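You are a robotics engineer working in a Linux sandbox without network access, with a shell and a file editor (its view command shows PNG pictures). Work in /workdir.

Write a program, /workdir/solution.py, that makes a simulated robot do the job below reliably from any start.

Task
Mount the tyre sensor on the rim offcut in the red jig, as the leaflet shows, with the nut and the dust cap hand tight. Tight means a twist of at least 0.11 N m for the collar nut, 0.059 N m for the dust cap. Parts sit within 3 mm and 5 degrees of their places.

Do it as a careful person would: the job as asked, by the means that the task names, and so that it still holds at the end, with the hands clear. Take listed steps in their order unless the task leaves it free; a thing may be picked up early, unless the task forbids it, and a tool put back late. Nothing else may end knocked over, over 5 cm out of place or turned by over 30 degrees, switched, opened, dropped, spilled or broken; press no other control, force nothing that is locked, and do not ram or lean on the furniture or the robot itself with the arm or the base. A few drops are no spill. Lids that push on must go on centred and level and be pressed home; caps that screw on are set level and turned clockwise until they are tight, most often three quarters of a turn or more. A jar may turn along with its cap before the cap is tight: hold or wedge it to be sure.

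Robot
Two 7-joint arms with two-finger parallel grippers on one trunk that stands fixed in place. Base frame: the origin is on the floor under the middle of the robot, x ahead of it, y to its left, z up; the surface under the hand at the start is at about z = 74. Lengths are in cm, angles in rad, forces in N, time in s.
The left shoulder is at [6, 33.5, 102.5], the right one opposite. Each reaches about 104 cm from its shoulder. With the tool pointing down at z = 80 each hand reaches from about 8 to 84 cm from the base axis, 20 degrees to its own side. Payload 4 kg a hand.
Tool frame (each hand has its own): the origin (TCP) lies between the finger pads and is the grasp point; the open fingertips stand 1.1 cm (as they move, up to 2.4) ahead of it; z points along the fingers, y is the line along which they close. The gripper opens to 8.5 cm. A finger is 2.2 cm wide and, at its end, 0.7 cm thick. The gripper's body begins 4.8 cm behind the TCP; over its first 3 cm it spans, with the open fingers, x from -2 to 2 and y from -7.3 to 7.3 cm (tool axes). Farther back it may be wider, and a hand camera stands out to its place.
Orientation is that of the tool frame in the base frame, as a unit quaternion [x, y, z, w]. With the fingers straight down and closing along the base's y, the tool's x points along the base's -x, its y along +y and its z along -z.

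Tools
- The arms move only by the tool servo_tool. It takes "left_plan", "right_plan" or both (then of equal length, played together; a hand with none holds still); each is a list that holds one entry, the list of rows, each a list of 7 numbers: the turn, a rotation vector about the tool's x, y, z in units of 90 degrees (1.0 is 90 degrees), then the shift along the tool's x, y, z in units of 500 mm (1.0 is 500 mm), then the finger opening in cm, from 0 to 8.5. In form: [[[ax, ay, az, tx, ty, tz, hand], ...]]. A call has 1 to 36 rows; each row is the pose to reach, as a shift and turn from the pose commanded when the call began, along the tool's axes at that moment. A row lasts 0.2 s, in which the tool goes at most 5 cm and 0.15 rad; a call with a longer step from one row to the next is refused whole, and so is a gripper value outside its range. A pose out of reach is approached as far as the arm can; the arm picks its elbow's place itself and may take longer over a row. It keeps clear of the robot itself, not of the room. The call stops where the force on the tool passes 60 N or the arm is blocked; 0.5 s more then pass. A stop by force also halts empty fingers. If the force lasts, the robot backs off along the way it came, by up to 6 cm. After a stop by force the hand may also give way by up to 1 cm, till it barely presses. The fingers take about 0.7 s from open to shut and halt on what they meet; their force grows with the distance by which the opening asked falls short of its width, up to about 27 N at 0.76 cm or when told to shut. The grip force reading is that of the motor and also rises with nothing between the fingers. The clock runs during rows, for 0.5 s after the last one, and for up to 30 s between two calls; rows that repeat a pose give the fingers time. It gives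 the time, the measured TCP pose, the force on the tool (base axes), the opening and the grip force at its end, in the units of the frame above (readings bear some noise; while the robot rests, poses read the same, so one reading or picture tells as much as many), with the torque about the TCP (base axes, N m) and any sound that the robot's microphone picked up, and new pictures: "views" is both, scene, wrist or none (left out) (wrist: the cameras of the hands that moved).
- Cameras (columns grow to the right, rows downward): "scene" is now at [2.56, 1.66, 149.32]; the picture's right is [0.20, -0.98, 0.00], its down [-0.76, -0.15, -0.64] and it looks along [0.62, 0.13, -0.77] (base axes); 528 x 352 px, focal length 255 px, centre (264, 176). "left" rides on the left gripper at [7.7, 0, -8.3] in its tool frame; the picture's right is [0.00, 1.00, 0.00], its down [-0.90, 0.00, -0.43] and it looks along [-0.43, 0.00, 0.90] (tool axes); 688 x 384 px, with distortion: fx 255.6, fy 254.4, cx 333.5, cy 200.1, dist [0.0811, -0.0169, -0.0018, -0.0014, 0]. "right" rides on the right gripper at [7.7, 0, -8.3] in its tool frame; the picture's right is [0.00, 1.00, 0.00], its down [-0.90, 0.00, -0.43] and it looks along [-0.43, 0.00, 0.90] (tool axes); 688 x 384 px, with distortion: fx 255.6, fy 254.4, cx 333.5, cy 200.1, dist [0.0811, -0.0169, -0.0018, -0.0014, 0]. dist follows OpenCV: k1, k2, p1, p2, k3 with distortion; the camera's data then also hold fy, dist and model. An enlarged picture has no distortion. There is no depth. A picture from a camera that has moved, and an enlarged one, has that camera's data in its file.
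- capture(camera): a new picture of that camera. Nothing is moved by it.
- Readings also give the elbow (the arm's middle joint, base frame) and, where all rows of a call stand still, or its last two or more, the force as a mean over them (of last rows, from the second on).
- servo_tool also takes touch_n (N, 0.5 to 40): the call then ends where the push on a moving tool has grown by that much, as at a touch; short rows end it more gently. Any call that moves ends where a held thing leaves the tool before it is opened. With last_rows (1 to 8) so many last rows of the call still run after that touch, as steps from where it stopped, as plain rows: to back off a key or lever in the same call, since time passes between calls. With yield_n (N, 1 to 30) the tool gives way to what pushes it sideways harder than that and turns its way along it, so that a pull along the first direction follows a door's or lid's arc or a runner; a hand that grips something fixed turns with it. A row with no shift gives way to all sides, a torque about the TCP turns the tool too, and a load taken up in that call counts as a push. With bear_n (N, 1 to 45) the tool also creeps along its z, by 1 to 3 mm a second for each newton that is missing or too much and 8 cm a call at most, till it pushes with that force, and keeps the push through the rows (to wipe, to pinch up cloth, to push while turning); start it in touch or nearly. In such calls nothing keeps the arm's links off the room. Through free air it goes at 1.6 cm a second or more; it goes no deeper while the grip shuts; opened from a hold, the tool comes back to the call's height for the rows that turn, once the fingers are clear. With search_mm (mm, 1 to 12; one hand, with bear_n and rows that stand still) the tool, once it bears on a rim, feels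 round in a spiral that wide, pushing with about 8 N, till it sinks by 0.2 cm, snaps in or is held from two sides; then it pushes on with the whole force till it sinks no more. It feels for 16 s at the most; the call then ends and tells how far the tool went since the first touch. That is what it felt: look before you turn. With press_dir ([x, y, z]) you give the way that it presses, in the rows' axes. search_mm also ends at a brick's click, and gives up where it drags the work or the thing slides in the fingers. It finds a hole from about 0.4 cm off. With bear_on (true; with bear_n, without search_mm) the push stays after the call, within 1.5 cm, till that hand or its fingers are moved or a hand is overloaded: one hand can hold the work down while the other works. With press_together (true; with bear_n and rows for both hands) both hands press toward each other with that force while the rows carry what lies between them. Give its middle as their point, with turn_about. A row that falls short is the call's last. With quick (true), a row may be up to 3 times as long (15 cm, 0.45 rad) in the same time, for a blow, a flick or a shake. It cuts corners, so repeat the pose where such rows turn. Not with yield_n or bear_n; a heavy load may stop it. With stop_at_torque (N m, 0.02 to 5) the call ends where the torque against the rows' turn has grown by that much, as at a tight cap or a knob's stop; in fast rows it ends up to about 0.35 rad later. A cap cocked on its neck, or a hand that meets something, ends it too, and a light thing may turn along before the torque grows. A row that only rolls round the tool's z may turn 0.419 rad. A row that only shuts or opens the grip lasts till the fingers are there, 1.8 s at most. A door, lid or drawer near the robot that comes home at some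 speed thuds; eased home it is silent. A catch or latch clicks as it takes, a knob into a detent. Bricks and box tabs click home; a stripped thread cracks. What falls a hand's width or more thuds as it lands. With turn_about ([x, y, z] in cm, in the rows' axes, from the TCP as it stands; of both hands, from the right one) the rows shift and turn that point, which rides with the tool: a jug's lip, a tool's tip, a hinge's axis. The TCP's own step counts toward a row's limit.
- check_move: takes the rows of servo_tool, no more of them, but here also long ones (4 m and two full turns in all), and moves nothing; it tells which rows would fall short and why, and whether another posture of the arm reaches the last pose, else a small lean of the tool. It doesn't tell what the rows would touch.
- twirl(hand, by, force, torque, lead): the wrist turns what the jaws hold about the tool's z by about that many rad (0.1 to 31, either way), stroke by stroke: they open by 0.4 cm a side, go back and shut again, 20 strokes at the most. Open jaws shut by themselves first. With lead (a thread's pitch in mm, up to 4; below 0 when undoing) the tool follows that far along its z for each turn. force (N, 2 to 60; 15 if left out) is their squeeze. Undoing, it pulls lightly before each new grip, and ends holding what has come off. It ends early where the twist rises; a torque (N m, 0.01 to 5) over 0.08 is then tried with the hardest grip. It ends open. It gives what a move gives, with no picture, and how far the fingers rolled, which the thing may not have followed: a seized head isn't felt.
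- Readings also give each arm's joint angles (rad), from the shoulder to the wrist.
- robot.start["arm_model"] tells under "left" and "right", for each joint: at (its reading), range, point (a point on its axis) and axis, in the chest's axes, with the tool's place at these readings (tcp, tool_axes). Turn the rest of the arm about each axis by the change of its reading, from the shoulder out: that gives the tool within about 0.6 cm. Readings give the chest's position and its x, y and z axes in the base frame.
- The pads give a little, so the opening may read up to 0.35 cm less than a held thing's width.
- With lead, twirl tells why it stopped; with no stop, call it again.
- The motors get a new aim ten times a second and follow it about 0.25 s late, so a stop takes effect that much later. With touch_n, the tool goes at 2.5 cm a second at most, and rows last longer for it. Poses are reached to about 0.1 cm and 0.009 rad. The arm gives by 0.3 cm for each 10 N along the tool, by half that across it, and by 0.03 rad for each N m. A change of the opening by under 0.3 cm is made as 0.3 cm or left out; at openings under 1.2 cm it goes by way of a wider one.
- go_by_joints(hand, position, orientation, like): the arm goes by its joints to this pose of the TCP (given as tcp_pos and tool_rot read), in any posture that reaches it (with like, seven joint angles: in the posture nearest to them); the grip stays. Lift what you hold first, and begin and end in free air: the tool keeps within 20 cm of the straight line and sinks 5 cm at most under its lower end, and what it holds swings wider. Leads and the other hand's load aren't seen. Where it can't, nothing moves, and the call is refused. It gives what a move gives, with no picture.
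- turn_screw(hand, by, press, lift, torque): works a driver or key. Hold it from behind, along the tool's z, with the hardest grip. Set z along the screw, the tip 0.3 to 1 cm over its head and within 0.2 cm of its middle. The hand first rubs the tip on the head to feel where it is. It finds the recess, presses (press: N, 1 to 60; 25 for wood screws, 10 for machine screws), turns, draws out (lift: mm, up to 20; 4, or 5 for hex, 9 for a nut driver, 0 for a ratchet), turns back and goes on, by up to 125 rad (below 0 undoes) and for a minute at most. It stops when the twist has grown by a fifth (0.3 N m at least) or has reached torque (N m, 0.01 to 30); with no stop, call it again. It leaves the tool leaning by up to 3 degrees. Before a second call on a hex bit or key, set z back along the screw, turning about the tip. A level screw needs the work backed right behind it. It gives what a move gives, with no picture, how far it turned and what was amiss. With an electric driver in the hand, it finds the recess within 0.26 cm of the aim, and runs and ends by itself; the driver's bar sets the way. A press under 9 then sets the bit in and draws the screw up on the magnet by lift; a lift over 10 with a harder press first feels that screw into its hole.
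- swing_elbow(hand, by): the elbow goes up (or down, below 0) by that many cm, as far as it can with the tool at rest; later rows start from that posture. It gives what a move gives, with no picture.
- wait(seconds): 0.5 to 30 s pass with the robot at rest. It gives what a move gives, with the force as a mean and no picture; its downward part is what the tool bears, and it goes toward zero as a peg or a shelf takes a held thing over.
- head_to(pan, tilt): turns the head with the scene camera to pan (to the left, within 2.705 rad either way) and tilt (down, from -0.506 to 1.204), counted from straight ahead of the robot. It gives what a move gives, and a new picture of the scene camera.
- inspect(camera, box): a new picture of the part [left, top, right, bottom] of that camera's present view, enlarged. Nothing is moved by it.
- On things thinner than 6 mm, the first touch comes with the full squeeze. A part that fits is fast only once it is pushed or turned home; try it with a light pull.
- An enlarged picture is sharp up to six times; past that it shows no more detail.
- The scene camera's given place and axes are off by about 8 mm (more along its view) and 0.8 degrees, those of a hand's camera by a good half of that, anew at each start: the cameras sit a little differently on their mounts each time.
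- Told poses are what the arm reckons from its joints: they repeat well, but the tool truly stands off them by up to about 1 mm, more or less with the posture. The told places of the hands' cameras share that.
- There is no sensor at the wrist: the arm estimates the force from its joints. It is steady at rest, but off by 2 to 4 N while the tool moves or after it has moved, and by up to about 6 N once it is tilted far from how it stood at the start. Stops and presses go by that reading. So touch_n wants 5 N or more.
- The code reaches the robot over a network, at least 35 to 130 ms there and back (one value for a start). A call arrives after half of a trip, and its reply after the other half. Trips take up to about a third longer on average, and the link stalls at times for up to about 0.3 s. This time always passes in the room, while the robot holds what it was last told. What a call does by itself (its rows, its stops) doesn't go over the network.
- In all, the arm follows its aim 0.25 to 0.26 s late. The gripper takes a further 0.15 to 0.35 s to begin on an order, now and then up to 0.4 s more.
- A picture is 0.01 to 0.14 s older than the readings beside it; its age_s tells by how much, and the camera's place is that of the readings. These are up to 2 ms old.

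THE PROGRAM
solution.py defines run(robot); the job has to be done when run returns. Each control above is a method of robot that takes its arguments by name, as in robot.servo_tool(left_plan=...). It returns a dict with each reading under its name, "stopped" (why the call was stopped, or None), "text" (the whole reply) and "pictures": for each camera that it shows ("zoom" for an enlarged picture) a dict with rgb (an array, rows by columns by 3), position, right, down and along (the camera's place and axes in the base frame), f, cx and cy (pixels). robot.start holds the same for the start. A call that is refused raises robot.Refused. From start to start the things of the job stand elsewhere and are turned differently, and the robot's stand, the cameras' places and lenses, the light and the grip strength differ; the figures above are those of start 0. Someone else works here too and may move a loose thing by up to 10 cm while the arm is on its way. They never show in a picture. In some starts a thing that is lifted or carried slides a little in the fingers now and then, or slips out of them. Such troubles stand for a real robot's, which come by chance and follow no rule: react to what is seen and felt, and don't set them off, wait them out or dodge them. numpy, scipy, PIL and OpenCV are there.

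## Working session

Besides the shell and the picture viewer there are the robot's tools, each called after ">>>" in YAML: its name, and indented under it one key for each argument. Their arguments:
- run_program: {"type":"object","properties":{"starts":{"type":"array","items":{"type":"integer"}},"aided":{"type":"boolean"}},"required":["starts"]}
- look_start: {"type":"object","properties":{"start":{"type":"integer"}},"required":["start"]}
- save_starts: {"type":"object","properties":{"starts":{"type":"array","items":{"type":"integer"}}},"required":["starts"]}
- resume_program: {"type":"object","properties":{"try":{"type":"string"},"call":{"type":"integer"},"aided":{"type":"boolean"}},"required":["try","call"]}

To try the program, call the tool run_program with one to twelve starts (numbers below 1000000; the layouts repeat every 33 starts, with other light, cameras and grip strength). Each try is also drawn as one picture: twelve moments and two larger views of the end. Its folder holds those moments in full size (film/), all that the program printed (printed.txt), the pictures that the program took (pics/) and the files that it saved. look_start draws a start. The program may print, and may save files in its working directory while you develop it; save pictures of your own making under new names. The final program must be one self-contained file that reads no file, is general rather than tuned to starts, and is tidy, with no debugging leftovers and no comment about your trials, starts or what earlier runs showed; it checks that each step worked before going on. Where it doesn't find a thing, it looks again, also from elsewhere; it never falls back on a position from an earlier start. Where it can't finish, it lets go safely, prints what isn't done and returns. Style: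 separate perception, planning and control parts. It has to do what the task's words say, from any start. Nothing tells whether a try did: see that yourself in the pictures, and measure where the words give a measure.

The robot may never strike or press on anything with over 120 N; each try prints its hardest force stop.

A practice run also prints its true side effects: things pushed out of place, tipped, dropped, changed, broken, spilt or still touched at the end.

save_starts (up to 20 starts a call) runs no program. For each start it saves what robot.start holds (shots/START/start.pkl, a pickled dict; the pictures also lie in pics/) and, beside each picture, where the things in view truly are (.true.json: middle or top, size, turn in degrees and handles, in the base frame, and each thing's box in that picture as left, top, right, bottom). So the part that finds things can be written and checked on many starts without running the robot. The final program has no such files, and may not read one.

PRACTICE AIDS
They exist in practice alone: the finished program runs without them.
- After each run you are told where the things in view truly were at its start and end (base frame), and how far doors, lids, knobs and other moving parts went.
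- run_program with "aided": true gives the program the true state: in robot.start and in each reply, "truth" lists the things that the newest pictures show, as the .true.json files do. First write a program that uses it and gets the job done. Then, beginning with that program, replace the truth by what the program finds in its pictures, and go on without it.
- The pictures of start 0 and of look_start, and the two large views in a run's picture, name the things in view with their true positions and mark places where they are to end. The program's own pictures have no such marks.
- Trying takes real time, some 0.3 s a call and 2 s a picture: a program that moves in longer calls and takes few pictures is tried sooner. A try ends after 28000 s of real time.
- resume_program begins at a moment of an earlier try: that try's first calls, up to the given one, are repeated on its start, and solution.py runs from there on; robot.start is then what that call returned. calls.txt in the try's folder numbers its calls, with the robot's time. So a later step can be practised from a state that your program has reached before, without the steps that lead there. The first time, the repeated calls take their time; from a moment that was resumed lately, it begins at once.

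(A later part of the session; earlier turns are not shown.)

```bash
cd /workdir && cat src/10_geometry.py src/20_models.py
```

```text
"""Mounts a tyre sensor on the rim offcut in the red jig.

The leaflet's steps, in order: the sensor goes into the jig's slots, the grommet over its stem with the flange down,
the rim over the stem and the pins with its lip away from FRONT, then the collar nut and the dust cap, both hand tight.

The left arm does the work. Its camera is calibrated on the jig, and each part is measured by laying a model of its
edges on the pictures: where it lies, how it sits in the fingers, and how it sits on the jig afterwards. A part that
has been moved or has fallen is looked for again, stood upright if need be, and fitted anew.
"""

import contextlib
import functools
import itertools
from dataclasses import dataclass

import cv2
import numpy as np
from scipy.optimize import least_squares
from scipy.spatial import ConvexHull
from scipy.spatial.transform import Rotation

# ======================================================================================
# Geometry. Lengths are in cm, angles in rad; a pose is a 4 x 4 matrix.
# ======================================================================================

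X, Y, Z = np.eye(3)


def unit(v):
    v = np.asarray(v, float)
    return v / np.maximum(np.linalg.norm(v, axis=-1, keepdims=True), 1e-12)


def pose(position=(0, 0, 0), axes=np.eye(3)):
    out = np.eye(4)
    out[:3, :3], out[:3, 3] = axes, position
    return out


def shift(x=0.0, y=0.0, z=0.0):
    return pose((x, y, z))


def turn(axis, angle):
    return pose(axes=cv2.Rodrigues(np.asarray(axis, float) * angle)[0])


def nudge(six):
    """The pose given by a shift and a rotation vector."""
    return pose(six[:3], cv2.Rodrigues(np.array(six[3:6], float))[0])


def six_of(p):
    return np.r_[p[:3, 3], Rotation.from_matrix(p[:3, :3]).as_rotvec()]


def inverse(p):
    return pose(-p[:3, :3].T @ p[:3, 3], p[:3, :3].T)


def apply(p, points):
    return np.asarray(points, float) @ p[:3, :3].T + p[:3, 3]


def heading(p):
    return float(np.arctan2(p[1, 0], p[0, 0]))


def lean(p):
    """How far a pose's z axis is off the vertical."""
    return float(np.arccos(np.clip(p[2, 2], -1, 1)))


def wrap(angle, period=2 * np.pi):
    return (angle + period / 2) % period - period / 2


def upright(position, yaw=0.0):
    return shift(*position) @ turn(Z, yaw)


def raised(p, height):
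    return shift(z=height) @ p


def distance(a, b):
    return float(np.linalg.norm(a[:3, 3] - b[:3, 3]))


def swing(start, end):
    """The rotation vector that takes one direction to another by the shortest way."""
    axis = np.cross(start, end)
    return unit(axis) * np.arctan2(np.linalg.norm(axis), np.dot(start, end))


def polygon(radius, z, count):
    angles = np.arange(count) * 2 * np.pi / count
    return np.stack([radius * np.cos(angles), radius * np.sin(angles), np.full(count, float(z))], axis=1)


class Shape:
    """Sample points on the edges of a body, with the convex solids that can hide them."""

    SKIN = 0.02

    def __init__(self, spacing):
        self.spacing = spacing
        self.points, self.tangents, self.radii = np.zeros((0, 3)), np.zeros((0, 3)), np.zeros(0)
        self.faces = np.zeros((0, 2, 3))
        self.solids, self.corners = [], np.zeros((0, 3))

    def _add(self, points, tangents, radius=0.0, faces=0.0):
        for r in ([radius, -radius] if radius else [0.0]):
            self.points = np.vstack([self.points, points])
            self.tangents = np.vstack([self.tangents, np.broadcast_to(tangents, points.shape)])
            self.radii = np.r_[self.radii, np.full(len(points), r)]
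            self.faces = np.vstack([self.faces, np.broadcast_to(faces, (len(points), 2, 3))])

    def line(self, a, b, radius=0.0, faces=0.0):
        """A sharp edge, the outline of a rod, or the rounded edge between faces with these two normals."""
        a, b = np.array(a, float), np.array(b, float)
        count = max(1, int(np.linalg.norm(b - a) / self.spacing + 0.537))
        self._add(a + np.outer((np.arange(count) + 0.5) / count, b - a), unit(b - a), radius, faces)

    def loop(self, points):
        for a, b in zip(points, np.roll(points, -1, axis=0)):
            self.line(a, b)

    def circle(self, radius, z, x=0.0, y=0.0):
        count = max(12, int(2 * np.pi * radius / self.spacing + 0.537))
        ring = polygon(1.0, 0.0, count)
        self._add(radius * ring + (x, y, z), np.cross(Z, ring))

    def solid(self, corners, bevel=0.0):
        corners = np.array(corners, float)
        planes = ConvexHull(corners).equations
        planes = planes[np.unique(planes.round(5), axis=0, return_index=True)[1]]
        self.solids.append(planes + (0, 0, 0, self.SKIN + 0.3 * bevel))
        self.corners = np.vstack([self.corners, corners])

    def prism(self, face, sweep, edges=True):
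        face = np.array(face, float)
        self.solid(np.vstack([face, face + sweep]))
        if edges:
            self.loop(face)
            self.loop(face + sweep)
            for corner in face:
                self.line(corner, corner + sweep)

    def box(self, xs, ys, zs, bevel=0.0, edges=True):
        self.solid(list(itertools.product(xs, ys, zs)), bevel)
        core = [(min(s) + bevel, max(s) - bevel) for s in (xs, ys, zs)]
        for a, b in itertools.combinations(itertools.product(*core), 2):
            across = np.equal(a, b)
            if edges and across.sum() == 2:
                self.line(a, b, bevel, np.diag(np.sign(a - np.mean(core, axis=1)))[across])

    def drum(self, radius, low, high, x=0.0, y=0.0, top_radius=None):
        """An upright cylinder, or with a top radius a cone, without its end circles."""
        self.solid(np.vstack([polygon(radius, low, 16), polygon(top_radius or radius, high, 16)]) + (x, y, 0))
        if top_radius is None:
            self.line((x, y, low), (x, y, high), radius)

    def join(self, other, place):
        """Take in another body that stands at this pose in this one's frame."""
        axes = place[:3, :3].T
        self.points = np.vstack([self.points, apply(place, other.points)])
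        self.tangents = np.vstack([self.tangents, other.tangents @ axes])
        self.radii = np.r_[self.radii, other.radii]
        self.faces = np.vstack([self.faces, other.faces @ axes])
        self.solids += [planes @ inverse(place) for planes in other.solids]
        self.corners = np.vstack([self.corners, apply(place, other.corners)])

    def contour(self, eye, chosen=slice(None)):
        """The edge points as they lie for an eye at this place in the body's frame."""
        points = self.points[chosen]
        return points + self.radii[chosen, None] * unit(np.cross(self.tangents[chosen], points - eye))

    def on_surface(self, eye):
        """Which of the contour points lie on the part of a rounded edge that really exists."""
        outward = self.contour(eye) - self.points
        return np.all(np.einsum("nk,nfk->nf", outward, self.faces) >= 0, axis=1)

    def hides(self, eye, points):
        """Which points the body hides from the eye, both given in its own frame."""
        hidden = np.zeros(len(points), bool)
        for planes in self.solids:
            start = planes[:, :3] @ eye + planes[:, 3]
            rate = (points - eye) @ planes[:, :3].T
            cut = -start / np.where(np.abs(rate) < 1e-9, 1e-9, rate)
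            enter = np.where(rate <= -1e-9, cut, 0.0).max(axis=1)
            leave = np.where(rate > -1e-9, cut, 1.0).min(axis=1)
            hidden |= np.maximum(enter, 0.0) < np.minimum(leave, 1.0)
        return hidden

    def gap(self, points):
        """How far, at least, the nearest of these points is outside the body."""
        return min((points @ planes[:, :3].T + planes[:, 3]).max(axis=1).min() for planes in self.solids)

# ======================================================================================
# Models. A part's frame has its origin in the middle of its underside, with z up.
# ======================================================================================

JIG_DECK, JIG_POSTS, PIN_SPAN = 1.8, 5.25, 5.1
SENSOR_COLLAR, STEM_TIP = 3.2, 7.2
LABEL = np.array([(-4.0, -3.7, JIG_DECK), (4.0, -3.7, JIG_DECK), (4.0, -2.3, JIG_DECK), (-4.0, -2.3, JIG_DECK)])


def jig_shape():
    shape = Shape(0.3)
    shape.box((-6.5, 6.5), (-4.0, 4.0), (0.0, JIG_DECK), 0.25)
    shape.loop(LABEL)
    wall = ((0.0, JIG_DECK), (0.0, 2.99), (0.15, 3.19), (0.5, 3.19), (0.5, JIG_DECK))
    for end in (-1, 1):
        shape.box((end * 4.3, end * 5.9), (-1.79, 1.79), (JIG_DECK, JIG_POSTS), 0.06)
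        shape.drum(0.3, JIG_POSTS, 6.19, end * PIN_SPAN)
        shape.circle(0.3, JIG_POSTS, end * PIN_SPAN)
        shape.circle(0.2, 6.39, end * PIN_SPAN)
        shape.prism([(end * (3.4 + out), -1.25, z) for out, z in wall], (0, 2.5, 0))
        for side in (-1, 1):
            shape.prism([(end * 2.65, side * (0.75 + out), z) for out, z in wall], (end * 0.75, 0, 0))
    return shape


def sensor_shape():
    shape = Shape(0.15)
    profile = []
    for quarter, (x, z) in enumerate(((2.62, 2.26), (-2.62, 2.26), (-2.62, 0.69), (2.62, 0.69))):
        arc = [np.array((np.cos(a), 0, np.sin(a))) for a in (quarter + np.linspace(0, 1, 5)) * np.pi / 2]
        profile += [(x, -0.69, z) + 0.69 * outward for outward in arc]
        shape.line((x, -0.69, z), (x, 0.69, z), 0.69, (arc[0], arc[-1]))
    shape.prism(profile, (0, 1.38, 0), edges=False)
    shape.loop(profile)
    shape.loop(profile + 1.38 * Y[None])
    for radius, low, high in ((0.75, 2.95, SENSOR_COLLAR), (0.458, SENSOR_COLLAR, 5.87), (0.376, 6.0, 7.1)):
        shape.drum(radius, low, high)
        shape.circle(radius, low)
    shape.drum(0.376, 7.1, STEM_TIP, top_radius=0.3)
    for radius, z in ((0.75, SENSOR_COLLAR), (0.376, 7.1), (0.3, STEM_TIP)):
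        shape.circle(radius, z)
    return shape


def grommet_shape():
    shape = Shape(0.1)
    for radius, low, high in ((0.95, 0.0, 0.25), (0.66, 0.25, 0.71)):
        shape.drum(radius, low, high)
        shape.circle(radius, low)
        shape.circle(radius, high)
    shape.circle(0.48, 0.0)
    shape.circle(0.48, 0.71)
    return shape


def rim_shape():
    shape = Shape(0.3)
    plate = ((-2.37, 0.0), (-2.37, 0.4), (2.35, 0.4), (2.5, 0.0))
    bend = ((2.35, 0.4), (2.8, 0.8), (3.2, 0.65), (2.5, 0.0))
    lip = ((2.8, 0.8), (2.8, 1.95), (3.0, 2.1), (3.2, 1.95), (3.2, 0.65))
    for face in (plate, bend, lip):
        shape.prism([(-6.19, y, z) for y, z in face], (12.38, 0, 0), edges=False)
    profile = plate[:3] + lip + plate[3:]
    for y, z in profile:
        shape.line((-6.19, y, z), (6.19, y, z))
    for end in (-1, 1):
        shape.loop([(end * 6.19, y, z) for y, z in profile])
    for x, radius in ((-PIN_SPAN, 0.39), (0.0, 0.72), (PIN_SPAN, 0.39)):
        shape.circle(radius, 0.0, x)
        shape.circle(radius, 0.4, x)
    return shape


def nut_shape():
    shape = Shape(0.1)
    shape.drum(0.945, 0.0, 0.17)
    shape.prism(polygon(0.814, 0.22, 6), (0, 0, 1.65))
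    for radius, z in ((0.945, 0.0), (0.945, 0.17), (0.49, 0.0), (0.49, 1.87)):
        shape.circle(radius, z)
    return shape


def cap_shape():
    shape = Shape(0.08)
    shape.drum(0.646, 0.0, 1.4)
    shape.drum(0.646, 1.4, 1.56, top_radius=0.5)
    for radius, z in ((0.646, 0.0), (0.646, 1.4), (0.5, 1.56), (0.4, 0.0)):
        shape.circle(radius, z)
    return shape


def tip_lead(opening):
    """How far the fingertips stand ahead of the TCP at this opening."""
    return float(np.sqrt(5.75**2 - (opening / 2 - 0.55) ** 2) - 3.3)


@functools.lru_cache(maxsize=64)
def hand_shape(opening):
    """The hand in the tool frame. Only the pads have edges; the rest hides things and takes up room."""
    shape = Shape(0.15)
    tip = tip_lead(opening)
    pad = ((-1.1, 3.75), (-1.1, 1.4), (-0.75, 0.0), (0.75, 0.0), (1.1, 1.4), (1.1, 3.75))
    back = ((0.7, 0.6), (1.25, 0.7), (1.75, 3.8), (0.7, 3.8))
    links = ((0.05, 3.7), (1.75, 3.4), (3.2, 4.6), (max(3.2, 5.6 - opening / 2), 9.0), (0.6 - opening / 2, 9.0))
    for side in (-1, 1):
        shape.prism([(x, side * opening / 2, tip - up) for x, up in pad], (0, side * 0.75, 0))
        for half, face in ((0.9, back), (2.0, links)):
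            shape.prism([(-half, side * (opening / 2 + out), tip - up) for out, up in face], (2 * half, 0, 0), False)
    shape.box((-2.0, 2.0), (-3.0, 3.0), (-8.0, -4.8), edges=False)
    shape.box((-3.9, 3.9), (-4.3, 4.3), (-14.0, -7.8), edges=False)
    shape.box((-6.8, -3.9), (-2.2, 2.2), (-15.0, -8.0), edges=False)
    shape.box((-4.7, 8.0), (-4.7, 4.7), (-31.0, -14.0), edges=False)
    return shape


def camera_shape():
    shape = Shape(1.0)
    shape.box((6.0, 10.6), (-1.8, 1.8), (-12.0, -7.4), edges=False)
    return shape


CAMERA_BODY = camera_shape()


@dataclass(frozen=True)
class Grip:
    """A way to hold a thing, in its own frame."""

    point: tuple  # what goes between the pads
    width: float
    depth: float  # how far the fingertips reach past that point
    spin: float = 0.0  # the pads close along y, turned by this about z
    roll: float = 0.0  # the fingers come from above, turned by this about x
    pitch: float = 0.0  # the lean of the fingers that suits best
    play: float = 1.4  # how much wider the fingers are opened to get round it
    shut: float = 0.0  # the opening that is asked for to hold it
    give: float = 0.0  # how far it may be squashed
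    unease: float = 0.0  # how much worse it is than the best way
    on_edges: bool = False  # it is held by long edges, so the depth is that of a leaning fingertip's leading corner

    @property
    def opening(self):
        return self.width + self.play


@dataclass(frozen=True, eq=False)
class Part:
    name: str
    shape: Shape
    colour: str
    middle: tuple  # the middle of what has that colour
    cover: float  # the least share of that colour around the middle
    turns: int  # how often it looks the same in a full turn about its z; 0 if it is round
    grips: tuple = ()  # the best one first
    seat: float = 0.0  # the height of its underside in the jig's frame once it is set in place
    entry: float = JIG_DECK + STEM_TIP  # that height where it first meets what is there
    fallen: tuple = ()  # the tilts in which it can lie after a fall
    topples: tuple = ()  # the tilts from which it tips back upright by itself

    def radius(self):
        return float(np.linalg.norm(self.shape.corners - self.middle, axis=1).max())

    @property
    def small(self):
        return self.radius < 2

    @property
    def flat_tilts(self):
        """The turns from upright in which it can rest on a level top."""
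        return [np.eye(4), *self.fallen]

    @property
    def all_tilts(self):
        """Turns from upright that are spread over all the ways in which it may lean on something."""
        if self.small:
            return [turn(X, roll) for roll in np.linspace(0, np.pi, 10)]
        return [turn(apply(turn(Z, spin), X), angle) for angle in np.arange(0.3, 3.0, 0.3)
                for spin in np.linspace(0, 2 * np.pi / self.turns, int(18 * np.sin(angle) / self.turns) + 1, False)]

    def apart(self, place, other):
        """How far its middle at one pose is from its middle at another."""
        return float(np.linalg.norm(apply(place, self.middle) - apply(other, self.middle)))

    def resting(self, tilt):
        """Its pose with this tilt, on the plane z = 0 with its middle over the origin."""
        x, y, _ = apply(tilt, self.middle)
        return shift(-x, -y, -apply(tilt, self.shape.corners)[:, 2].min()) @ tilt

    def yaws(self, tilt, fineness):
        """The headings to try when looking for it."""
        turns = self.turns if abs(tilt[2, 2]) > 0.99 else 1
        step = min(0.26, 2 * self.shape.spacing / fineness / self.radius)
        return np.arange(0, 2 * np.pi / turns, step) if turns else [0.0]

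    def tidied(self, place, floor):
        """A measured pose without a lean, or a gap to the floor, that is only noise."""
        if np.sin(lean(place)) < 0.1:
            axes = turn(Z, heading(place)) @ turn(X, np.pi * (place[2, 2] < 0))
            place = shift(*apply(place, self.middle)) @ axes @ inverse(shift(*self.middle))
        elif not self.small:
            return place
        gap = apply(place, self.shape.corners)[:, 2].min() - floor
        return raised(place, -gap) if abs(gap) < 0.2 + 0.03 * self.radius else place


def rim_grips():
    """Across its long edges, square or askew and as deep as there is room for, or else by the faces of its plate."""
    for roll, z, width, depths in ((0.0, 0.3, 5.57, {0.95: 0.0, 0.55: 1.0, 0.32: 2.0, 0.15: 5.0}),
                                   (0.3, 0.98, 5.9, {1.0: 3.0, 0.5: 4.0, 0.2: 6.0}),
                                   (-0.3, 0.53, 5.25, {1.7: 4.0, 1.2: 6.0})):
        for x, (depth, unease) in itertools.product((0.0, -3.5, 3.5), depths.items()):
            play = 1.9 if roll or depth > 0.5 else 1.1
            yield Grip((x, 0.41, z), width, depth, roll=roll, play=play, unease=unease + 0.5 * abs(x), on_edges=True)
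    for x in (0.0, -2.7, 2.7, -5.3, 5.3):
        yield Grip((x, -1.9, 0.2), 0.4, 0.6, roll=np.pi / 2, play=1.8, unease=3.0 + 0.3 * abs(x))


ON_SIDE, UPSIDE_DOWN = turn(X, np.pi / 2), turn(X, np.pi)

JIG = Part("jig", jig_shape(), "red", (0, 0, 3.2), 0.35, 1)
SENSOR = Part("sensor", sensor_shape(), "black", (0, 0, 1.5), 0.22, 2,
              (Grip((0, 0, 2.0), 1.38, 0.7), Grip((0, 0, 1.5), 6.62, 0.0, spin=np.pi / 2, unease=1.5)),
              seat=JIG_DECK, entry=3.19, fallen=(ON_SIDE, turn(Y, 2.13)), topples=(turn(Y, 0.3), turn(Y, 0.6)))
GROMMET = Part("grommet", grommet_shape(), "orange", (0, 0, 0.355), 0.25, 0,
               (Grip((0, 0, 0.12), 1.9, 0.35, pitch=0.3, shut=1.2), Grip((0, 0, 0.5), 1.32, 0.35, shut=1.2, unease=1.5),
                Grip((0, 0, -0.28), 1.9, 0.55, pitch=-2.2, shut=1.2, give=0.5)),
               seat=JIG_DECK + SENSOR_COLLAR, fallen=(UPSIDE_DOWN,), topples=(turn(X, 0.8), turn(X, 1.1), turn(X, 1.25)))
RIM = Part("rim", rim_shape(), "grey", (0, 0.415, 1.05), 0.6, 1, tuple(rim_grips()),
           seat=JIG_POSTS + 0.08, fallen=(turn(X, 2.83),),
           topples=tuple(turn(axis, angle) for angle in (0.3, 0.6, 0.9, 1.2) for axis in (-X, Y, -Y)))
NUT = Part("collar nut", nut_shape(), "grey", (0, 0, 0.935), 0.25, 6,
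           (Grip((0, 0, 1.25), 1.41, 0.5, pitch=0.2), Grip((0, 0, 0.85), 1.41, 0.05, unease=1.0),
            Grip((0, 0, 1.15), 1.41, 0.0, unease=2.5), Grip((0, 0, 0.1), 1.89, 0.4, unease=3.0)),
           seat=6.38, fallen=(turn(X, 1.71), UPSIDE_DOWN))
CAP = Part("dust cap", cap_shape(), "green", (0, 0, 0.78), 0.35, 0,
           (Grip((0, 0, 0.9), 1.29, 0.45, pitch=0.1), Grip((0, 0, 0.75), 1.29, -0.05, unease=1.5)),
           seat=8.23, fallen=(ON_SIDE, UPSIDE_DOWN))
ORDER = (SENSOR, GROMMET, RIM, NUT, CAP)

POST_GRIPS = [Grip((end * PIN_SPAN, 0, 4.5), width, 0.6, spin)
              for end in (-1, 1) for width, spin in ((3.58, 0.0), (1.6, np.pi / 2))]
RIM_GRIPS = [Grip((x, 0.41, JIG_POSTS + 0.3), 5.57, 0.55) for x in (-2.5, 0.0, 2.5)]


def assembly(seated):
    """The jig and the parts that sit on it, given with their poses in its frame, as one thing."""
    shape = jig_shape()
    for part, inner in seated.items():
        shape.join(part.shape, inner)
    colour, middle = (RIM.colour, (0, 0.4, JIG_POSTS + 0.4)) if RIM in seated else (JIG.colour, JIG.middle)
    return Part(JIG.name, shape, colour, middle, 0.2, 1)


@dataclass(frozen=True)
class Thread:
    lead: float  # in mm
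    home: float  # the height of the part's underside in the jig's frame once it is screwed down
    torque: float  # in N m, with a good margin over what counts as tight
    snug: float  # how much further the shut fingers may roll after that


THREADS = {NUT: Thread(1.0, 5.75, 0.16, 1.2), CAP: Thread(0.8, 8.05, 0.10, 0.6)}
```

```bash
cd /workdir && cat src/30_perception.py
```

```text
# ======================================================================================
# Perception: the parts' edges are matched with the pictures of the left hand's camera.
# ======================================================================================

GLIMPSED, SEEN, CLEARLY_SEEN = 0.3, 0.42, 0.7  # scores: worth a closer look, enough to go by, and beyond doubt


def tool_pose(reply, side):
    return pose(reply[side + "_tcp_pos"], Rotation.from_quat(reply[side + "_tool_rot"]).as_matrix())


def camera_pose(picture):
    axes = np.stack([picture["right"], picture["down"], picture["along"]], axis=1)
    return pose(picture["position"], Rotation.from_matrix(axes).as_matrix())


class Lens:
    """Turns points in the camera's frame into pixels, and pixels into rays."""

    def __init__(self, picture):
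        self.focal = np.array([picture["f"], picture.get("fy", picture["f"])], float)
        self.centre = np.array([picture["cx"], picture["cy"]], float) - 0.5
        self.dist = np.array(picture.get("dist", np.zeros(5)), float)
        self.size = np.array(picture["rgb"].shape[1::-1])

    def _bend(self, flat):
        x, y = flat.T
        k1, k2, p1, p2, k3 = self.dist
        r2 = np.minimum(x * x + y * y, 3.0)
        gain = r2 * (k1 + r2 * (k2 + r2 * k3))
        return np.stack([x * gain + 2 * p1 * x * y + p2 * (r2 + 2 * x * x),
                         y * gain + 2 * p2 * x * y + p1 * (r2 + 2 * y * y)], axis=1)

    def pixels(self, local):
        flat = local[:, :2] / np.maximum(local[:, 2:], 1e-3)
        return (flat + self._bend(flat) if self.dist.any() else flat) * self.focal + self.centre

    def rays(self, pixels):
        bent = flat = (np.asarray(pixels, float) - self.centre) / self.focal
        for _ in range(5):
            flat = bent - self._bend(flat)
        return np.c_[flat, np.ones(len(flat))]


class View(Lens):
    """One picture, with the tool's pose and opening when it was taken."""

    def __init__(self, picture, eye, opening):
        super().__init__(picture)
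        self.eye, self.opening = eye, round(float(opening), 2)
        self.tool = camera_pose(picture) @ inverse(eye.told_mount)
        self.rgb = np.ascontiguousarray(picture["rgb"][..., :3]).astype(np.float32)
        self.tone = cv2.GaussianBlur(np.log(self.rgb + 25.0), (0, 0), 1.0)
        red, green, blue = cv2.split(cv2.GaussianBlur(np.log(self.rgb + 8.0), (0, 0), 1.0))
        self.chroma = np.dstack([red - blue, green - (red + blue) / 2])
        self._fields = {}

    @property
    def camera(self):
        return self.tool @ self.eye.mount

    @property
    def hand(self):
        return hand_shape(self.opening), self.tool

    def project(self, points):
        return self.pixels(apply(inverse(self.camera), np.atleast_2d(points)))

    def ground(self, pixels, height):
        """Where the rays through these pixels meet a level plane."""
        camera = self.camera
        rays = self.rays(pixels) @ camera[:3, :3].T
        return camera[:3, 3] + rays * (height - camera[2, 3]) / np.minimum(rays[:, 2:], -0.05)

    def scale(self, point):
        """Pixels to the cm at this point."""
        return self.focal[0] / max(apply(inverse(self.camera), point)[2], 5.0)

    def coloured(self, colour):
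        """The pixels of one colour, told by how they differ from the board's blue."""
        warm, green = cv2.split(self.chroma - self.eye.board_chroma)
        plain, light = np.abs(green) < 0.15, self.tone[..., 1]
        blue, grey = plain & (warm < 0.22), plain & (warm > 0.22) & (warm < 0.87)
        return {
            "blue": blue,
            "grey": grey,
            "black": grey & (light < np.median(light[blue] if blue.any() else light) - 0.15),
            "wood": plain & (warm > 0.87) & (warm < 1.45),
            "red": (warm > 1.0) & (green < -0.23),
            "orange": (warm > 1.3) & (green > -0.23),
            "green": (warm < 0.95) & (green > 0.2),
        }[colour]

    def field(self, shrink):
        """The edges of the picture made smaller, as complex numbers: their firmness and twice their direction."""
        if shrink not in self._fields:
            small = cv2.resize(self.rgb, None, fx=1 / shrink, fy=1 / shrink, interpolation=cv2.INTER_AREA)
            tone = cv2.GaussianBlur(np.log(small + 25.0), (0, 0), 0.7)
            slope = (cv2.Sobel(tone, -1, 1, 0) + 1j * cv2.Sobel(tone, -1, 0, 1)) / 8
            field = (slope**2).sum(axis=2) / ((np.abs(slope) ** 2).sum(axis=2) + 0.04**2)
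            self._fields[shrink] = field.astype(np.complex64)
        return self._fields[shrink]

    def edges_across(self, pixels, normals, reach):
        """The clearest edges along each normal: how far off they lie, and how clear they are."""
        steps = np.arange(-reach - 2, reach + 3)
        along = normals[:, ::-1] * (1, -1)
        profile = 0
        for side in (-2.0, 0.0, 2.0):
            at = ((pixels + side * along)[:, None] + steps[:, None] * normals[:, None]).astype(np.float32)
            profile += cv2.remap(self.tone, at[..., 0], at[..., 1], cv2.INTER_LINEAR, None, cv2.BORDER_REPLICATE) / 3
        slope = np.linalg.norm(profile[:, 2:] - profile[:, :-2], axis=2) / 2
        a, b, c = slope[:, :-2], slope[:, 1:-1], slope[:, 2:]
        peak = (b >= a) & (b > c)
        where = steps[2:-2] + np.where(peak, 0.5 * (a - c) / np.minimum(a - 2 * b + c, -1e-9), 0)
        strength = peak * b**2 / (b**2 + 0.04**2) * (1 + np.minimum(b / 0.3, 1)) / 2
        best = np.argsort(-strength, axis=1)[:, :6]
        return np.take_along_axis(where, best, 1), np.take_along_axis(strength, best, 1)


@dataclass
class Sight:
    """A body as one view should show it. Others are (shape, pose) pairs that may hide it."""

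    view: View
    shape: Shape
    place: np.ndarray
    others: tuple = ()

    def outline(self, chosen):
        local = inverse(self.view.camera) @ self.place
        return self.view.pixels(apply(local, self.shape.contour(inverse(local)[:3, 3], chosen)))

    def visible(self):
        """The edge points in plain view: their numbers, their pixels and the normals there."""
        view, shape, camera = self.view, self.shape, self.view.camera
        local = inverse(camera) @ self.place
        eye = inverse(local)[:3, 3]
        points = shape.contour(eye)
        seen = apply(local, points)
        pixels = view.pixels(seen)
        run = view.pixels(apply(local, points + 0.01 * shape.tangents)) - pixels
        good = shape.on_surface(eye) & (seen[:, 2] > 1) & np.all((pixels > 4) & (pixels < view.size - 5), axis=1)
        good &= np.linalg.norm(run, axis=1) * seen[:, 2] > 0.002 * view.focal[0]
        for body, place in ((shape, self.place), *self.others):
            back = inverse(place) @ camera
            good[good] = ~body.hides(back[:3, 3], apply(back, seen[good]))
        chosen = np.flatnonzero(good)
        return chosen, pixels[chosen], unit(run[chosen, ::-1] * (1, -1))

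    def shrink(self, fineness=1.0):
        """By how much to make the picture smaller so that a pixel is about a step between edge points."""
        pixels = 0.7 * self.shape.spacing * self.view.scale(self.place[:3, 3]) / fineness
        return max(round(2 * pixels) / 2, 1.0)

    def _agreement(self, pixels, normals, moves, shrink):
        field = self.view.field(shrink)
        spots = np.rint((pixels + 0.5) / shrink - 0.5).astype(int) + np.rint(moves / shrink).astype(int)[:, None]
        found = field[np.clip(spots[..., 1], 0, field.shape[0] - 1), np.clip(spots[..., 0], 0, field.shape[1] - 1)]
        return (found @ ((normals[:, 0] - 1j * normals[:, 1]) ** 2).astype(np.complex64)).real

    def scores(self, moves, shrink):
        """How well the picture's edges run along the outline, from 0 to 1, when that is moved by these pixels."""
        _, pixels, normals = self.visible()
        fewest = min(0.2 * len(self.shape.points), 250)
        return self._agreement(pixels, normals, moves, shrink) / max(len(pixels), fewest)

    def evidence(self, moves, shrink):
        """Like the scores, but more for a longer outline; edges that fall together count once."""
        _, pixels, normals = self.visible()
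        apart = np.unique(pixels // (2 * shrink) @ (1, 1000), return_index=True)[1]
        return self._agreement(pixels[apart], normals[apart], moves, shrink) / np.sqrt(len(apart) + 1)

    def score(self, fineness=2.5):
        return float(self.scores(np.zeros((1, 2)), self.shrink(fineness))[0])


def fit(sights_for, spread, reaches):
    """The small numbers, each expected within its spread of zero, that lay these sights' outlines on the edges."""
    spread = np.array(spread, float)
    x, free = np.zeros(len(spread)), np.flatnonzero(spread)
    prior = 1 / spread[free] ** 2
    for reach in reaches:
        sights = sights_for(x)
        picks = [sight.visible() for sight in sights]
        found = [s.view.edges_across(p[1], p[2], reach) for s, p in zip(sights, picks) if len(p[0])]
        if not found:
            break
        where, strength = (np.vstack(column) for column in zip(*found))
        slopes = np.stack([
            np.concatenate([np.sum((s.outline(p[0]) - p[1]) * p[2], axis=1) for s, p in zip(sights_for(x + dx), picks)])
            for dx in 1e-5 * np.eye(len(x))[free]], axis=1) / 1e-5
        step = np.zeros(len(free))
        for sigma in np.geomspace(reach / 2, max(reach / 6, 0.6), 12):
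            likeness = strength * np.exp(-0.5 * ((where - (slopes @ step)[:, None]) / sigma) ** 2)
            share = 0.25 * likeness / (likeness.sum(axis=1, keepdims=True) + 0.1)
            firmness = slopes.T @ (slopes * share.sum(axis=1, keepdims=True)) + np.diag(prior)
            step = np.linalg.solve(firmness, slopes.T @ (share * where).sum(axis=1) - prior * x[free])
        x[free] += step
    return x


def refine(views, part, guess, spread, others=(), axes=np.eye(3), reaches=(8, 4, 3)):
    """The part's pose fitted to the views, as (score, pose). The spread is along and about the given axes."""
    middle = pose(apply(guess, part.middle), axes)

    def sights_for(x):
        place = middle @ nudge(x) @ inverse(middle) @ guess
        return [Sight(view, part.shape, place, (view.hand, *others)) for view in views]

    sights = sights_for(fit(sights_for, spread, reaches))
    return float(np.mean([sight.score() for sight in sights])), sights[0].place


def best_first(found):
    return sorted(found, key=lambda item: -item[0])


def refine_widely(views, part, guess, spread, others=()):
    """The fit that starts at the guess, unless one that starts a spread away from it is clearly better."""

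    def exactness(item):
        sights = [Sight(view, part.shape, item[1], (view.hand, *others)) for view in views]
        return np.mean([sight.score(part.shape.spacing / 0.043) for sight in sights])

    steps = np.diag(spread)[np.multiply(spread, [1] * 3 + [part.radius / 2] * 3) > 0.05]
    plain = refine(views, part, guess, spread, others)
    best = max((refine(views, part, guess @ nudge(step), spread, others) for step in (*steps, *-steps)), key=exactness)
    return best if exactness(best) > exactness(plain) + 0.02 else plain


def likely_pixels(view, part, height, allowed, fineness):
    """Pixels amid enough of the part's colour, and their places on a level plane, as far as those are allowed."""
    centre = view.ground([view.size / 2], height)[0]
    shrink = Sight(view, part.shape, shift(*centre)).shrink(fineness)
    mask = cv2.resize(view.coloured(part.colour).astype(np.float32), None, fx=1 / shrink, fy=1 / shrink,
                      interpolation=cv2.INTER_AREA)
    girth = np.sort(np.ptp(part.shape.corners, axis=0))[:2].mean()
    hand, tool = view.hand

    def places(chosen):
        pixels = (np.argwhere(chosen)[:, ::-1] + 0.5) * shrink - 0.5
        return pixels, view.ground(pixels, height)

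    mask[mask > 0] *= ~hand.hides(view.eye.mount[:3, 3], apply(inverse(tool), places(mask > 0)[1]))
    pixels, points = places(cv2.GaussianBlur(mask, (0, 0), 0.3 * girth * view.scale(centre) / shrink) > part.cover)
    keep = allowed(points)
    return pixels[keep], points[keep], shrink


def likenesses(view, part, floor, allowed, tilts, fineness=1.0):
    """Rough poses in which one view may show the part resting at about this height, as (evidence, pose), best first."""
    pixels, points, shrink = likely_pixels(view, part, floor + part.middle[2], allowed, fineness)
    if not len(points):
        return []
    offsets = (points - (points.min(axis=0) + points.max(axis=0)) / 2)[:, :2]
    cells = np.unique(np.rint(offsets / 5), axis=0, return_inverse=True)[1].ravel()
    found = []
    for cell, tilt in itertools.product(np.unique(cells), tilts):
        spots, centre, rest = pixels[cells == cell], points[cells == cell].mean(axis=0), part.resting(tilt)
        lift = apply(rest, part.middle)[2]
        anchor = spots[np.argmin(np.linalg.norm(points[cells == cell] - centre, axis=1))]
        best = (0.0,)
        for yaw in part.yaws(tilt, fineness):
            place = shift(*view.ground([anchor], floor + lift)[0]) @ upright((0, 0, -lift), yaw) @ rest
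            scores = Sight(view, part.shape, place).evidence(spots - anchor, shrink)
            best = max(best, (scores.max(), yaw, scores.argmax()))
        if best[0] > 0:
            middle = view.ground([spots[best[2]]], floor + lift)[0]
            found.append((best[0], shift(*middle) @ upright((0, 0, -lift), best[1]) @ rest))
    return best_first(found)


def sharpened(views, part, place, spread, others):
    """A fit that starts from a rough pose."""
    reach = int(np.clip(3 * Sight(views[0], part.shape, place).shrink(), 4, 16))
    return refine(views, part, place, spread, others, reaches=(reach, reach // 2 + 1, 3))


def sightings(view, part, floor, allowed, tilts=(np.eye(4),), others=()):
    """The best of the likenesses, fitted to the view."""
    return best_first(sharpened([view], part, place, (0.3, 0.3, 0.3, 0.02, 0.02, 0.1), others)
                      for _, place in likenesses(view, part, floor, allowed, tilts)[:4])


def near(point, radius):
    return lambda points: np.linalg.norm((points - point)[:, :2], axis=1) < radius


def ranged(view, other, part, place):
    """The pose moved along one view's line of sight to where the other view shows it best."""
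    middle, sight = apply(place, part.middle), Sight(other, part.shape, place)
    slides = np.outer(np.arange(-3.0, 3.0, part.shape.spacing), unit(middle - view.camera[:3, 3]))
    scores = sight.scores(other.project(middle + slides) - other.project(middle), sight.shrink())
    return shift(*slides[scores.argmax()]) @ place


def sinking(part, place, floor, others):
    """How deep the part would stick in the floor or in one of the other bodies."""
    points = apply(place, part.shape.contour(np.zeros(3)))
    return max([floor - points[:, 2].min()] + [-shape.gap(apply(inverse(at), points)) for shape, at in others])


def stereo_poses(views, part, guesses, floor, others):
    """Rough poses from the first of two views, fitted to both, as (merit, score, pose).

    The merit grows with the length of edge that a pose explains, so a part is not taken to lie upside down
    merely because less of it would then show. A pose that sinks into another body loses by that.
    """
    found = []
    for _, place in guesses:
        score, place = sharpened(views, part, ranged(*views, part, place), (0.3, 0.3, 0.3, 0.15, 0.15, 0.15), others)
        score, place = refine(views, part, place, (0.2, 0.2, 0.2, 0.05, 0.05, 0.05), others)
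        edges = sum(len(Sight(view, part.shape, place, (view.hand, *others)).visible()[0]) for view in views)
        score -= float(np.clip(0.5 * sinking(part, place, floor, others) - 0.12, 0.0, 0.3))
        found.append(((score - SEEN) * edges, score, place))
    return found


def resting_pose(views, part, floors, allowed, others):
    """The part in two views from different sides, as (score, pose). It may lie at any of these heights, or lean."""
    found = [(0.0, 0.0, np.eye(4))]
    for floor, tilt, pair in itertools.product(floors, part.flat_tilts, (views, views[::-1])):
        found += stereo_poses(pair, part, likenesses(pair[0], part, floor, allowed, [tilt])[:2], floors[0], others)
    _, score, place = best_first(found)[0]
    log("  flat", part.name, [(round(m), round(s, 2), six_of(raised(p, -floors[0]))) for m, s, p in best_first(found)[:1]])  #DBG
    if score < CLEARLY_SEEN or lean(place) > 0.1:
        fineness = 1.0 if part.small else part.shape.spacing / 0.42
        for floor, pair in zip(floors * 2, itertools.cycle((views, views[::-1]))):
            guesses = likenesses(pair[0], part, floor, allowed, part.all_tilts, fineness)
            found += stereo_poses(pair, part, guesses[:6], floors[0], others)
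        _, score, place = best_first(found)[0]
        log("  leaning", part.name, [(round(m), round(s, 2), six_of(raised(p, -floors[0]))) for m, s, p in best_first(found)[:2]])  #DBG
    return score, part.tidied(place, floors[0])


def held_pose(view, part, grip, expected):
    """The part's pose in the tool frame, as (score, pose). It may have slid or swung between the pads.

    One view tells little about a slide along the line of sight or a swing, so those have to earn their place.
    """
    pivot = apply(expected, grip.point)
    ray = unit((pivot - view.eye.mount[:3, 3]) * (1, 0, 1))
    axes = np.stack([np.cross(Y, ray), Y, ray], axis=1)

    def merit(item):
        score, held = item
        depth = (apply(held, grip.point) - pivot) @ ray
        return score - 0.25 * (abs(depth) + abs(six_of(held @ inverse(expected))[4]))

    def fitted(held, spread):
        score, place = refine([view], part, view.tool @ held, spread, (), view.tool[:3, :3] @ axes, (10, 5, 3))
        return score, inverse(view.tool) @ place

    shrink = Sight(view, part.shape, view.tool @ expected).shrink()
    slides = np.outer(np.arange(-1.5, 1.5, 0.5 * part.shape.spacing), axes[:, 0])
    moves = view.project(apply(view.tool, pivot + slides)) - view.project(apply(view.tool, pivot))
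    rough = []
    for depth, angle in itertools.product((-0.6, -0.3, 0.0, 0.3, 0.6), np.arange(-8, 9) * min(0.08, 0.3 / part.radius)):
        held = shift(*(pivot + depth * ray)) @ turn(Y, angle) @ shift(*-pivot) @ expected
        scores = Sight(view, part.shape, view.tool @ held, (view.hand,)).scores(moves, shrink)
        rough.append((scores.max(), shift(*slides[scores.argmax()]) @ held))
    unmoved = (shift(y=aside) @ expected for aside in np.linspace(-0.15, 0.15, 7))
    found = best_first(fitted(held, (0.01, 0.03, 0.004, 0.002, 0.001, 0.01)) for held in unmoved)[:1]
    found += [fitted(held, (0.1, 0.05, 0.1, 0.01, 0.02, 0.04)) for _, held in sorted(rough, key=merit)[-4:]]
    for s, h in (found[0], max(found[1:], key=merit)):  #DBG
        log("    held", round(s, 2), round(merit((s, h)), 2), apply(h, grip.point) - pivot, six_of(h @ inverse(expected))[3:])  #DBG
    best = max(found, key=merit)
    return best if merit(best) > merit(found[0]) + 0.04 else found[0]


def sagged_pose(view, part, grip, expected):
    """Like held_pose, for a part that has slid down to the fingertips and may hang askew."""
    pivot, found = shift(*apply(expected, grip.point)), []
    for sag, roll, angle in itertools.product(np.arange(1, 5) * 0.4, (-0.1, 0.0, 0.1), np.arange(-2, 3) * 0.15):
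        held = pivot @ turn(X, roll) @ turn(Y, angle) @ shift(z=sag) @ inverse(pivot) @ expected
        found.append(refine([view], part, view.tool @ held, (0.2, 0.1, 0.2, 0.05, 0.05, 0.05), (), view.tool[:3, :3],
                            (10, 5, 3)))
    score, place = best_first(found)[0]
    return score, inverse(view.tool) @ place


def turned_like(place, other):
    """The pose or its half turn, whichever faces more nearly like the other."""
    return place if place[:3, 0] @ other[:3, 0] > 0 else place @ turn(Z, np.pi)


def facing_front(views, places):
    """The jig's pose in each view, turned so that its FRONT label lies where the views show white on the red."""
    spots = np.linspace(0.2, 0.8, 15)[:, None] * (LABEL[1] - LABEL[0]) + LABEL[0] + (0, 0.15, 0)

    def whiteness(poses):
        pixels = [np.clip(v.project(apply(p, spots)).astype(int), 0, v.size - 1) for v, p in zip(views, poses)]
        return np.mean([view.chroma[p[:, 1], p[:, 0], 1] for view, p in zip(views, pixels)])

    return max(([turned_like(place, places[0] @ turn(Z, angle)) for place in places] for angle in (0, np.pi)),
               key=whiteness)


def blue_ground(view, level):
    """Points on the outline of the board, as far as the view shows it."""
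    mask = cv2.morphologyEx(view.coloured("blue").astype(np.uint8), cv2.MORPH_OPEN, np.ones((5, 5)))
    outlines = cv2.findContours(mask, cv2.RETR_EXTERNAL, cv2.CHAIN_APPROX_NONE)[0]
    return view.ground(max(outlines, key=cv2.contourArea)[::5, 0], level)


def pegs_and_holders(view, level):
    """Points over whatever is wooden in the view."""
    mask = cv2.morphologyEx(view.coloured("wood").astype(np.uint8), cv2.MORPH_OPEN, np.ones((3, 3)))
    points = view.ground(np.argwhere(mask)[:, ::-1], level + 0.6)
    return np.unique(np.round(points / 0.3), axis=0) * 0.3


class Eye:
    """The left hand's camera: takes views, and knows how it truly sits on the hand."""

    def __init__(self, robot, arm):
        self.robot, self.arm = robot, arm
        picture = robot.start["pictures"][arm.side]
        self.lens = Lens(picture)
        self.mount = self.told_mount = inverse(arm.pose) @ camera_pose(picture)
        self.board_chroma = np.zeros(2, np.float32)

    def whole(self):
        return View(self.robot.capture(camera=self.arm.side)["pictures"][self.arm.side], self, self.arm.width)

    def zoom(self, box):
        reply = self.robot.inspect(camera=self.arm.side, box=[int(round(edge)) for edge in box])
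        return View(reply["pictures"]["zoom"], self, self.arm.width)

    def look(self, points, margin):
        """An enlarged view that takes in these points with a margin in cm."""
        local = apply(inverse(self.arm.pose @ self.mount), np.atleast_2d(points))
        pixels, size = self.lens.pixels(local), self.lens.size
        extent = np.ptp(pixels, axis=0) + 2 * margin * self.lens.focal / local[:, 2].mean()
        half = size / 2 * np.clip((extent / size).max(), 1 / 6, 0.95)
        middle = np.clip((pixels.min(axis=0) + pixels.max(axis=0)) / 2, half, size - half)
        return self.zoom([*(middle - half), *(middle + half)])

    def balance(self, view):
        """Take the board's blue in this light as the measure for all colours; tells whether the board shows."""
        blue = view.chroma[view.chroma[..., 0] < -0.2]
        if len(blue) > 5000:
            self.board_chroma = np.median(blue, axis=0)
        return len(blue) > 5000

    def calibrate(self, views, places):
        """Fit the camera's mount to views of the jig from all round. Gives (score, jig's pose)."""
        corners = JIG.shape.corners[:24]
        seen = [apply(inverse(view.camera) @ place, corners) for view, place in zip(views, places)]
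        first = upright(places[0][:3, 3], heading(places[0]))
        spread = np.array([0.5] * 3 + [0.01] * 3 + [1.0] * 3 + [0.05])

        def model(x):
            return self.told_mount @ nudge(x[:6]), first @ upright(x[6:9], x[9])

        def misses(x):
            mount, jig = model(x)
            gaps = [view.pixels(apply(inverse(view.tool @ mount) @ jig, corners)) - view.pixels(points)
                    for view, points in zip(views, seen)]
            return np.r_[np.ravel(gaps) / 8, x / spread]

        rough = least_squares(misses, np.zeros(10), loss="soft_l1").x

        def sights_for(x):
            mount, jig = model(rough + x[:10])
            sights = []
            for view, slack in zip(views, x[10:].reshape(-1, 3)):
                back = view.camera @ inverse(view.tool @ mount)
                hand = (view.hand[0], back @ view.tool)
                sights.append(Sight(view, JIG.shape, back @ shift(*slack) @ jig, (hand,)))
            return sights

        x = fit(sights_for, np.r_[spread, np.full(3 * len(views), 0.03)], (8, 4, 3))
        score = float(np.mean([sight.score() for sight in sights_for(x)]))
        self.mount, jig = model(rough + x[:10])
        return score, jig
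```

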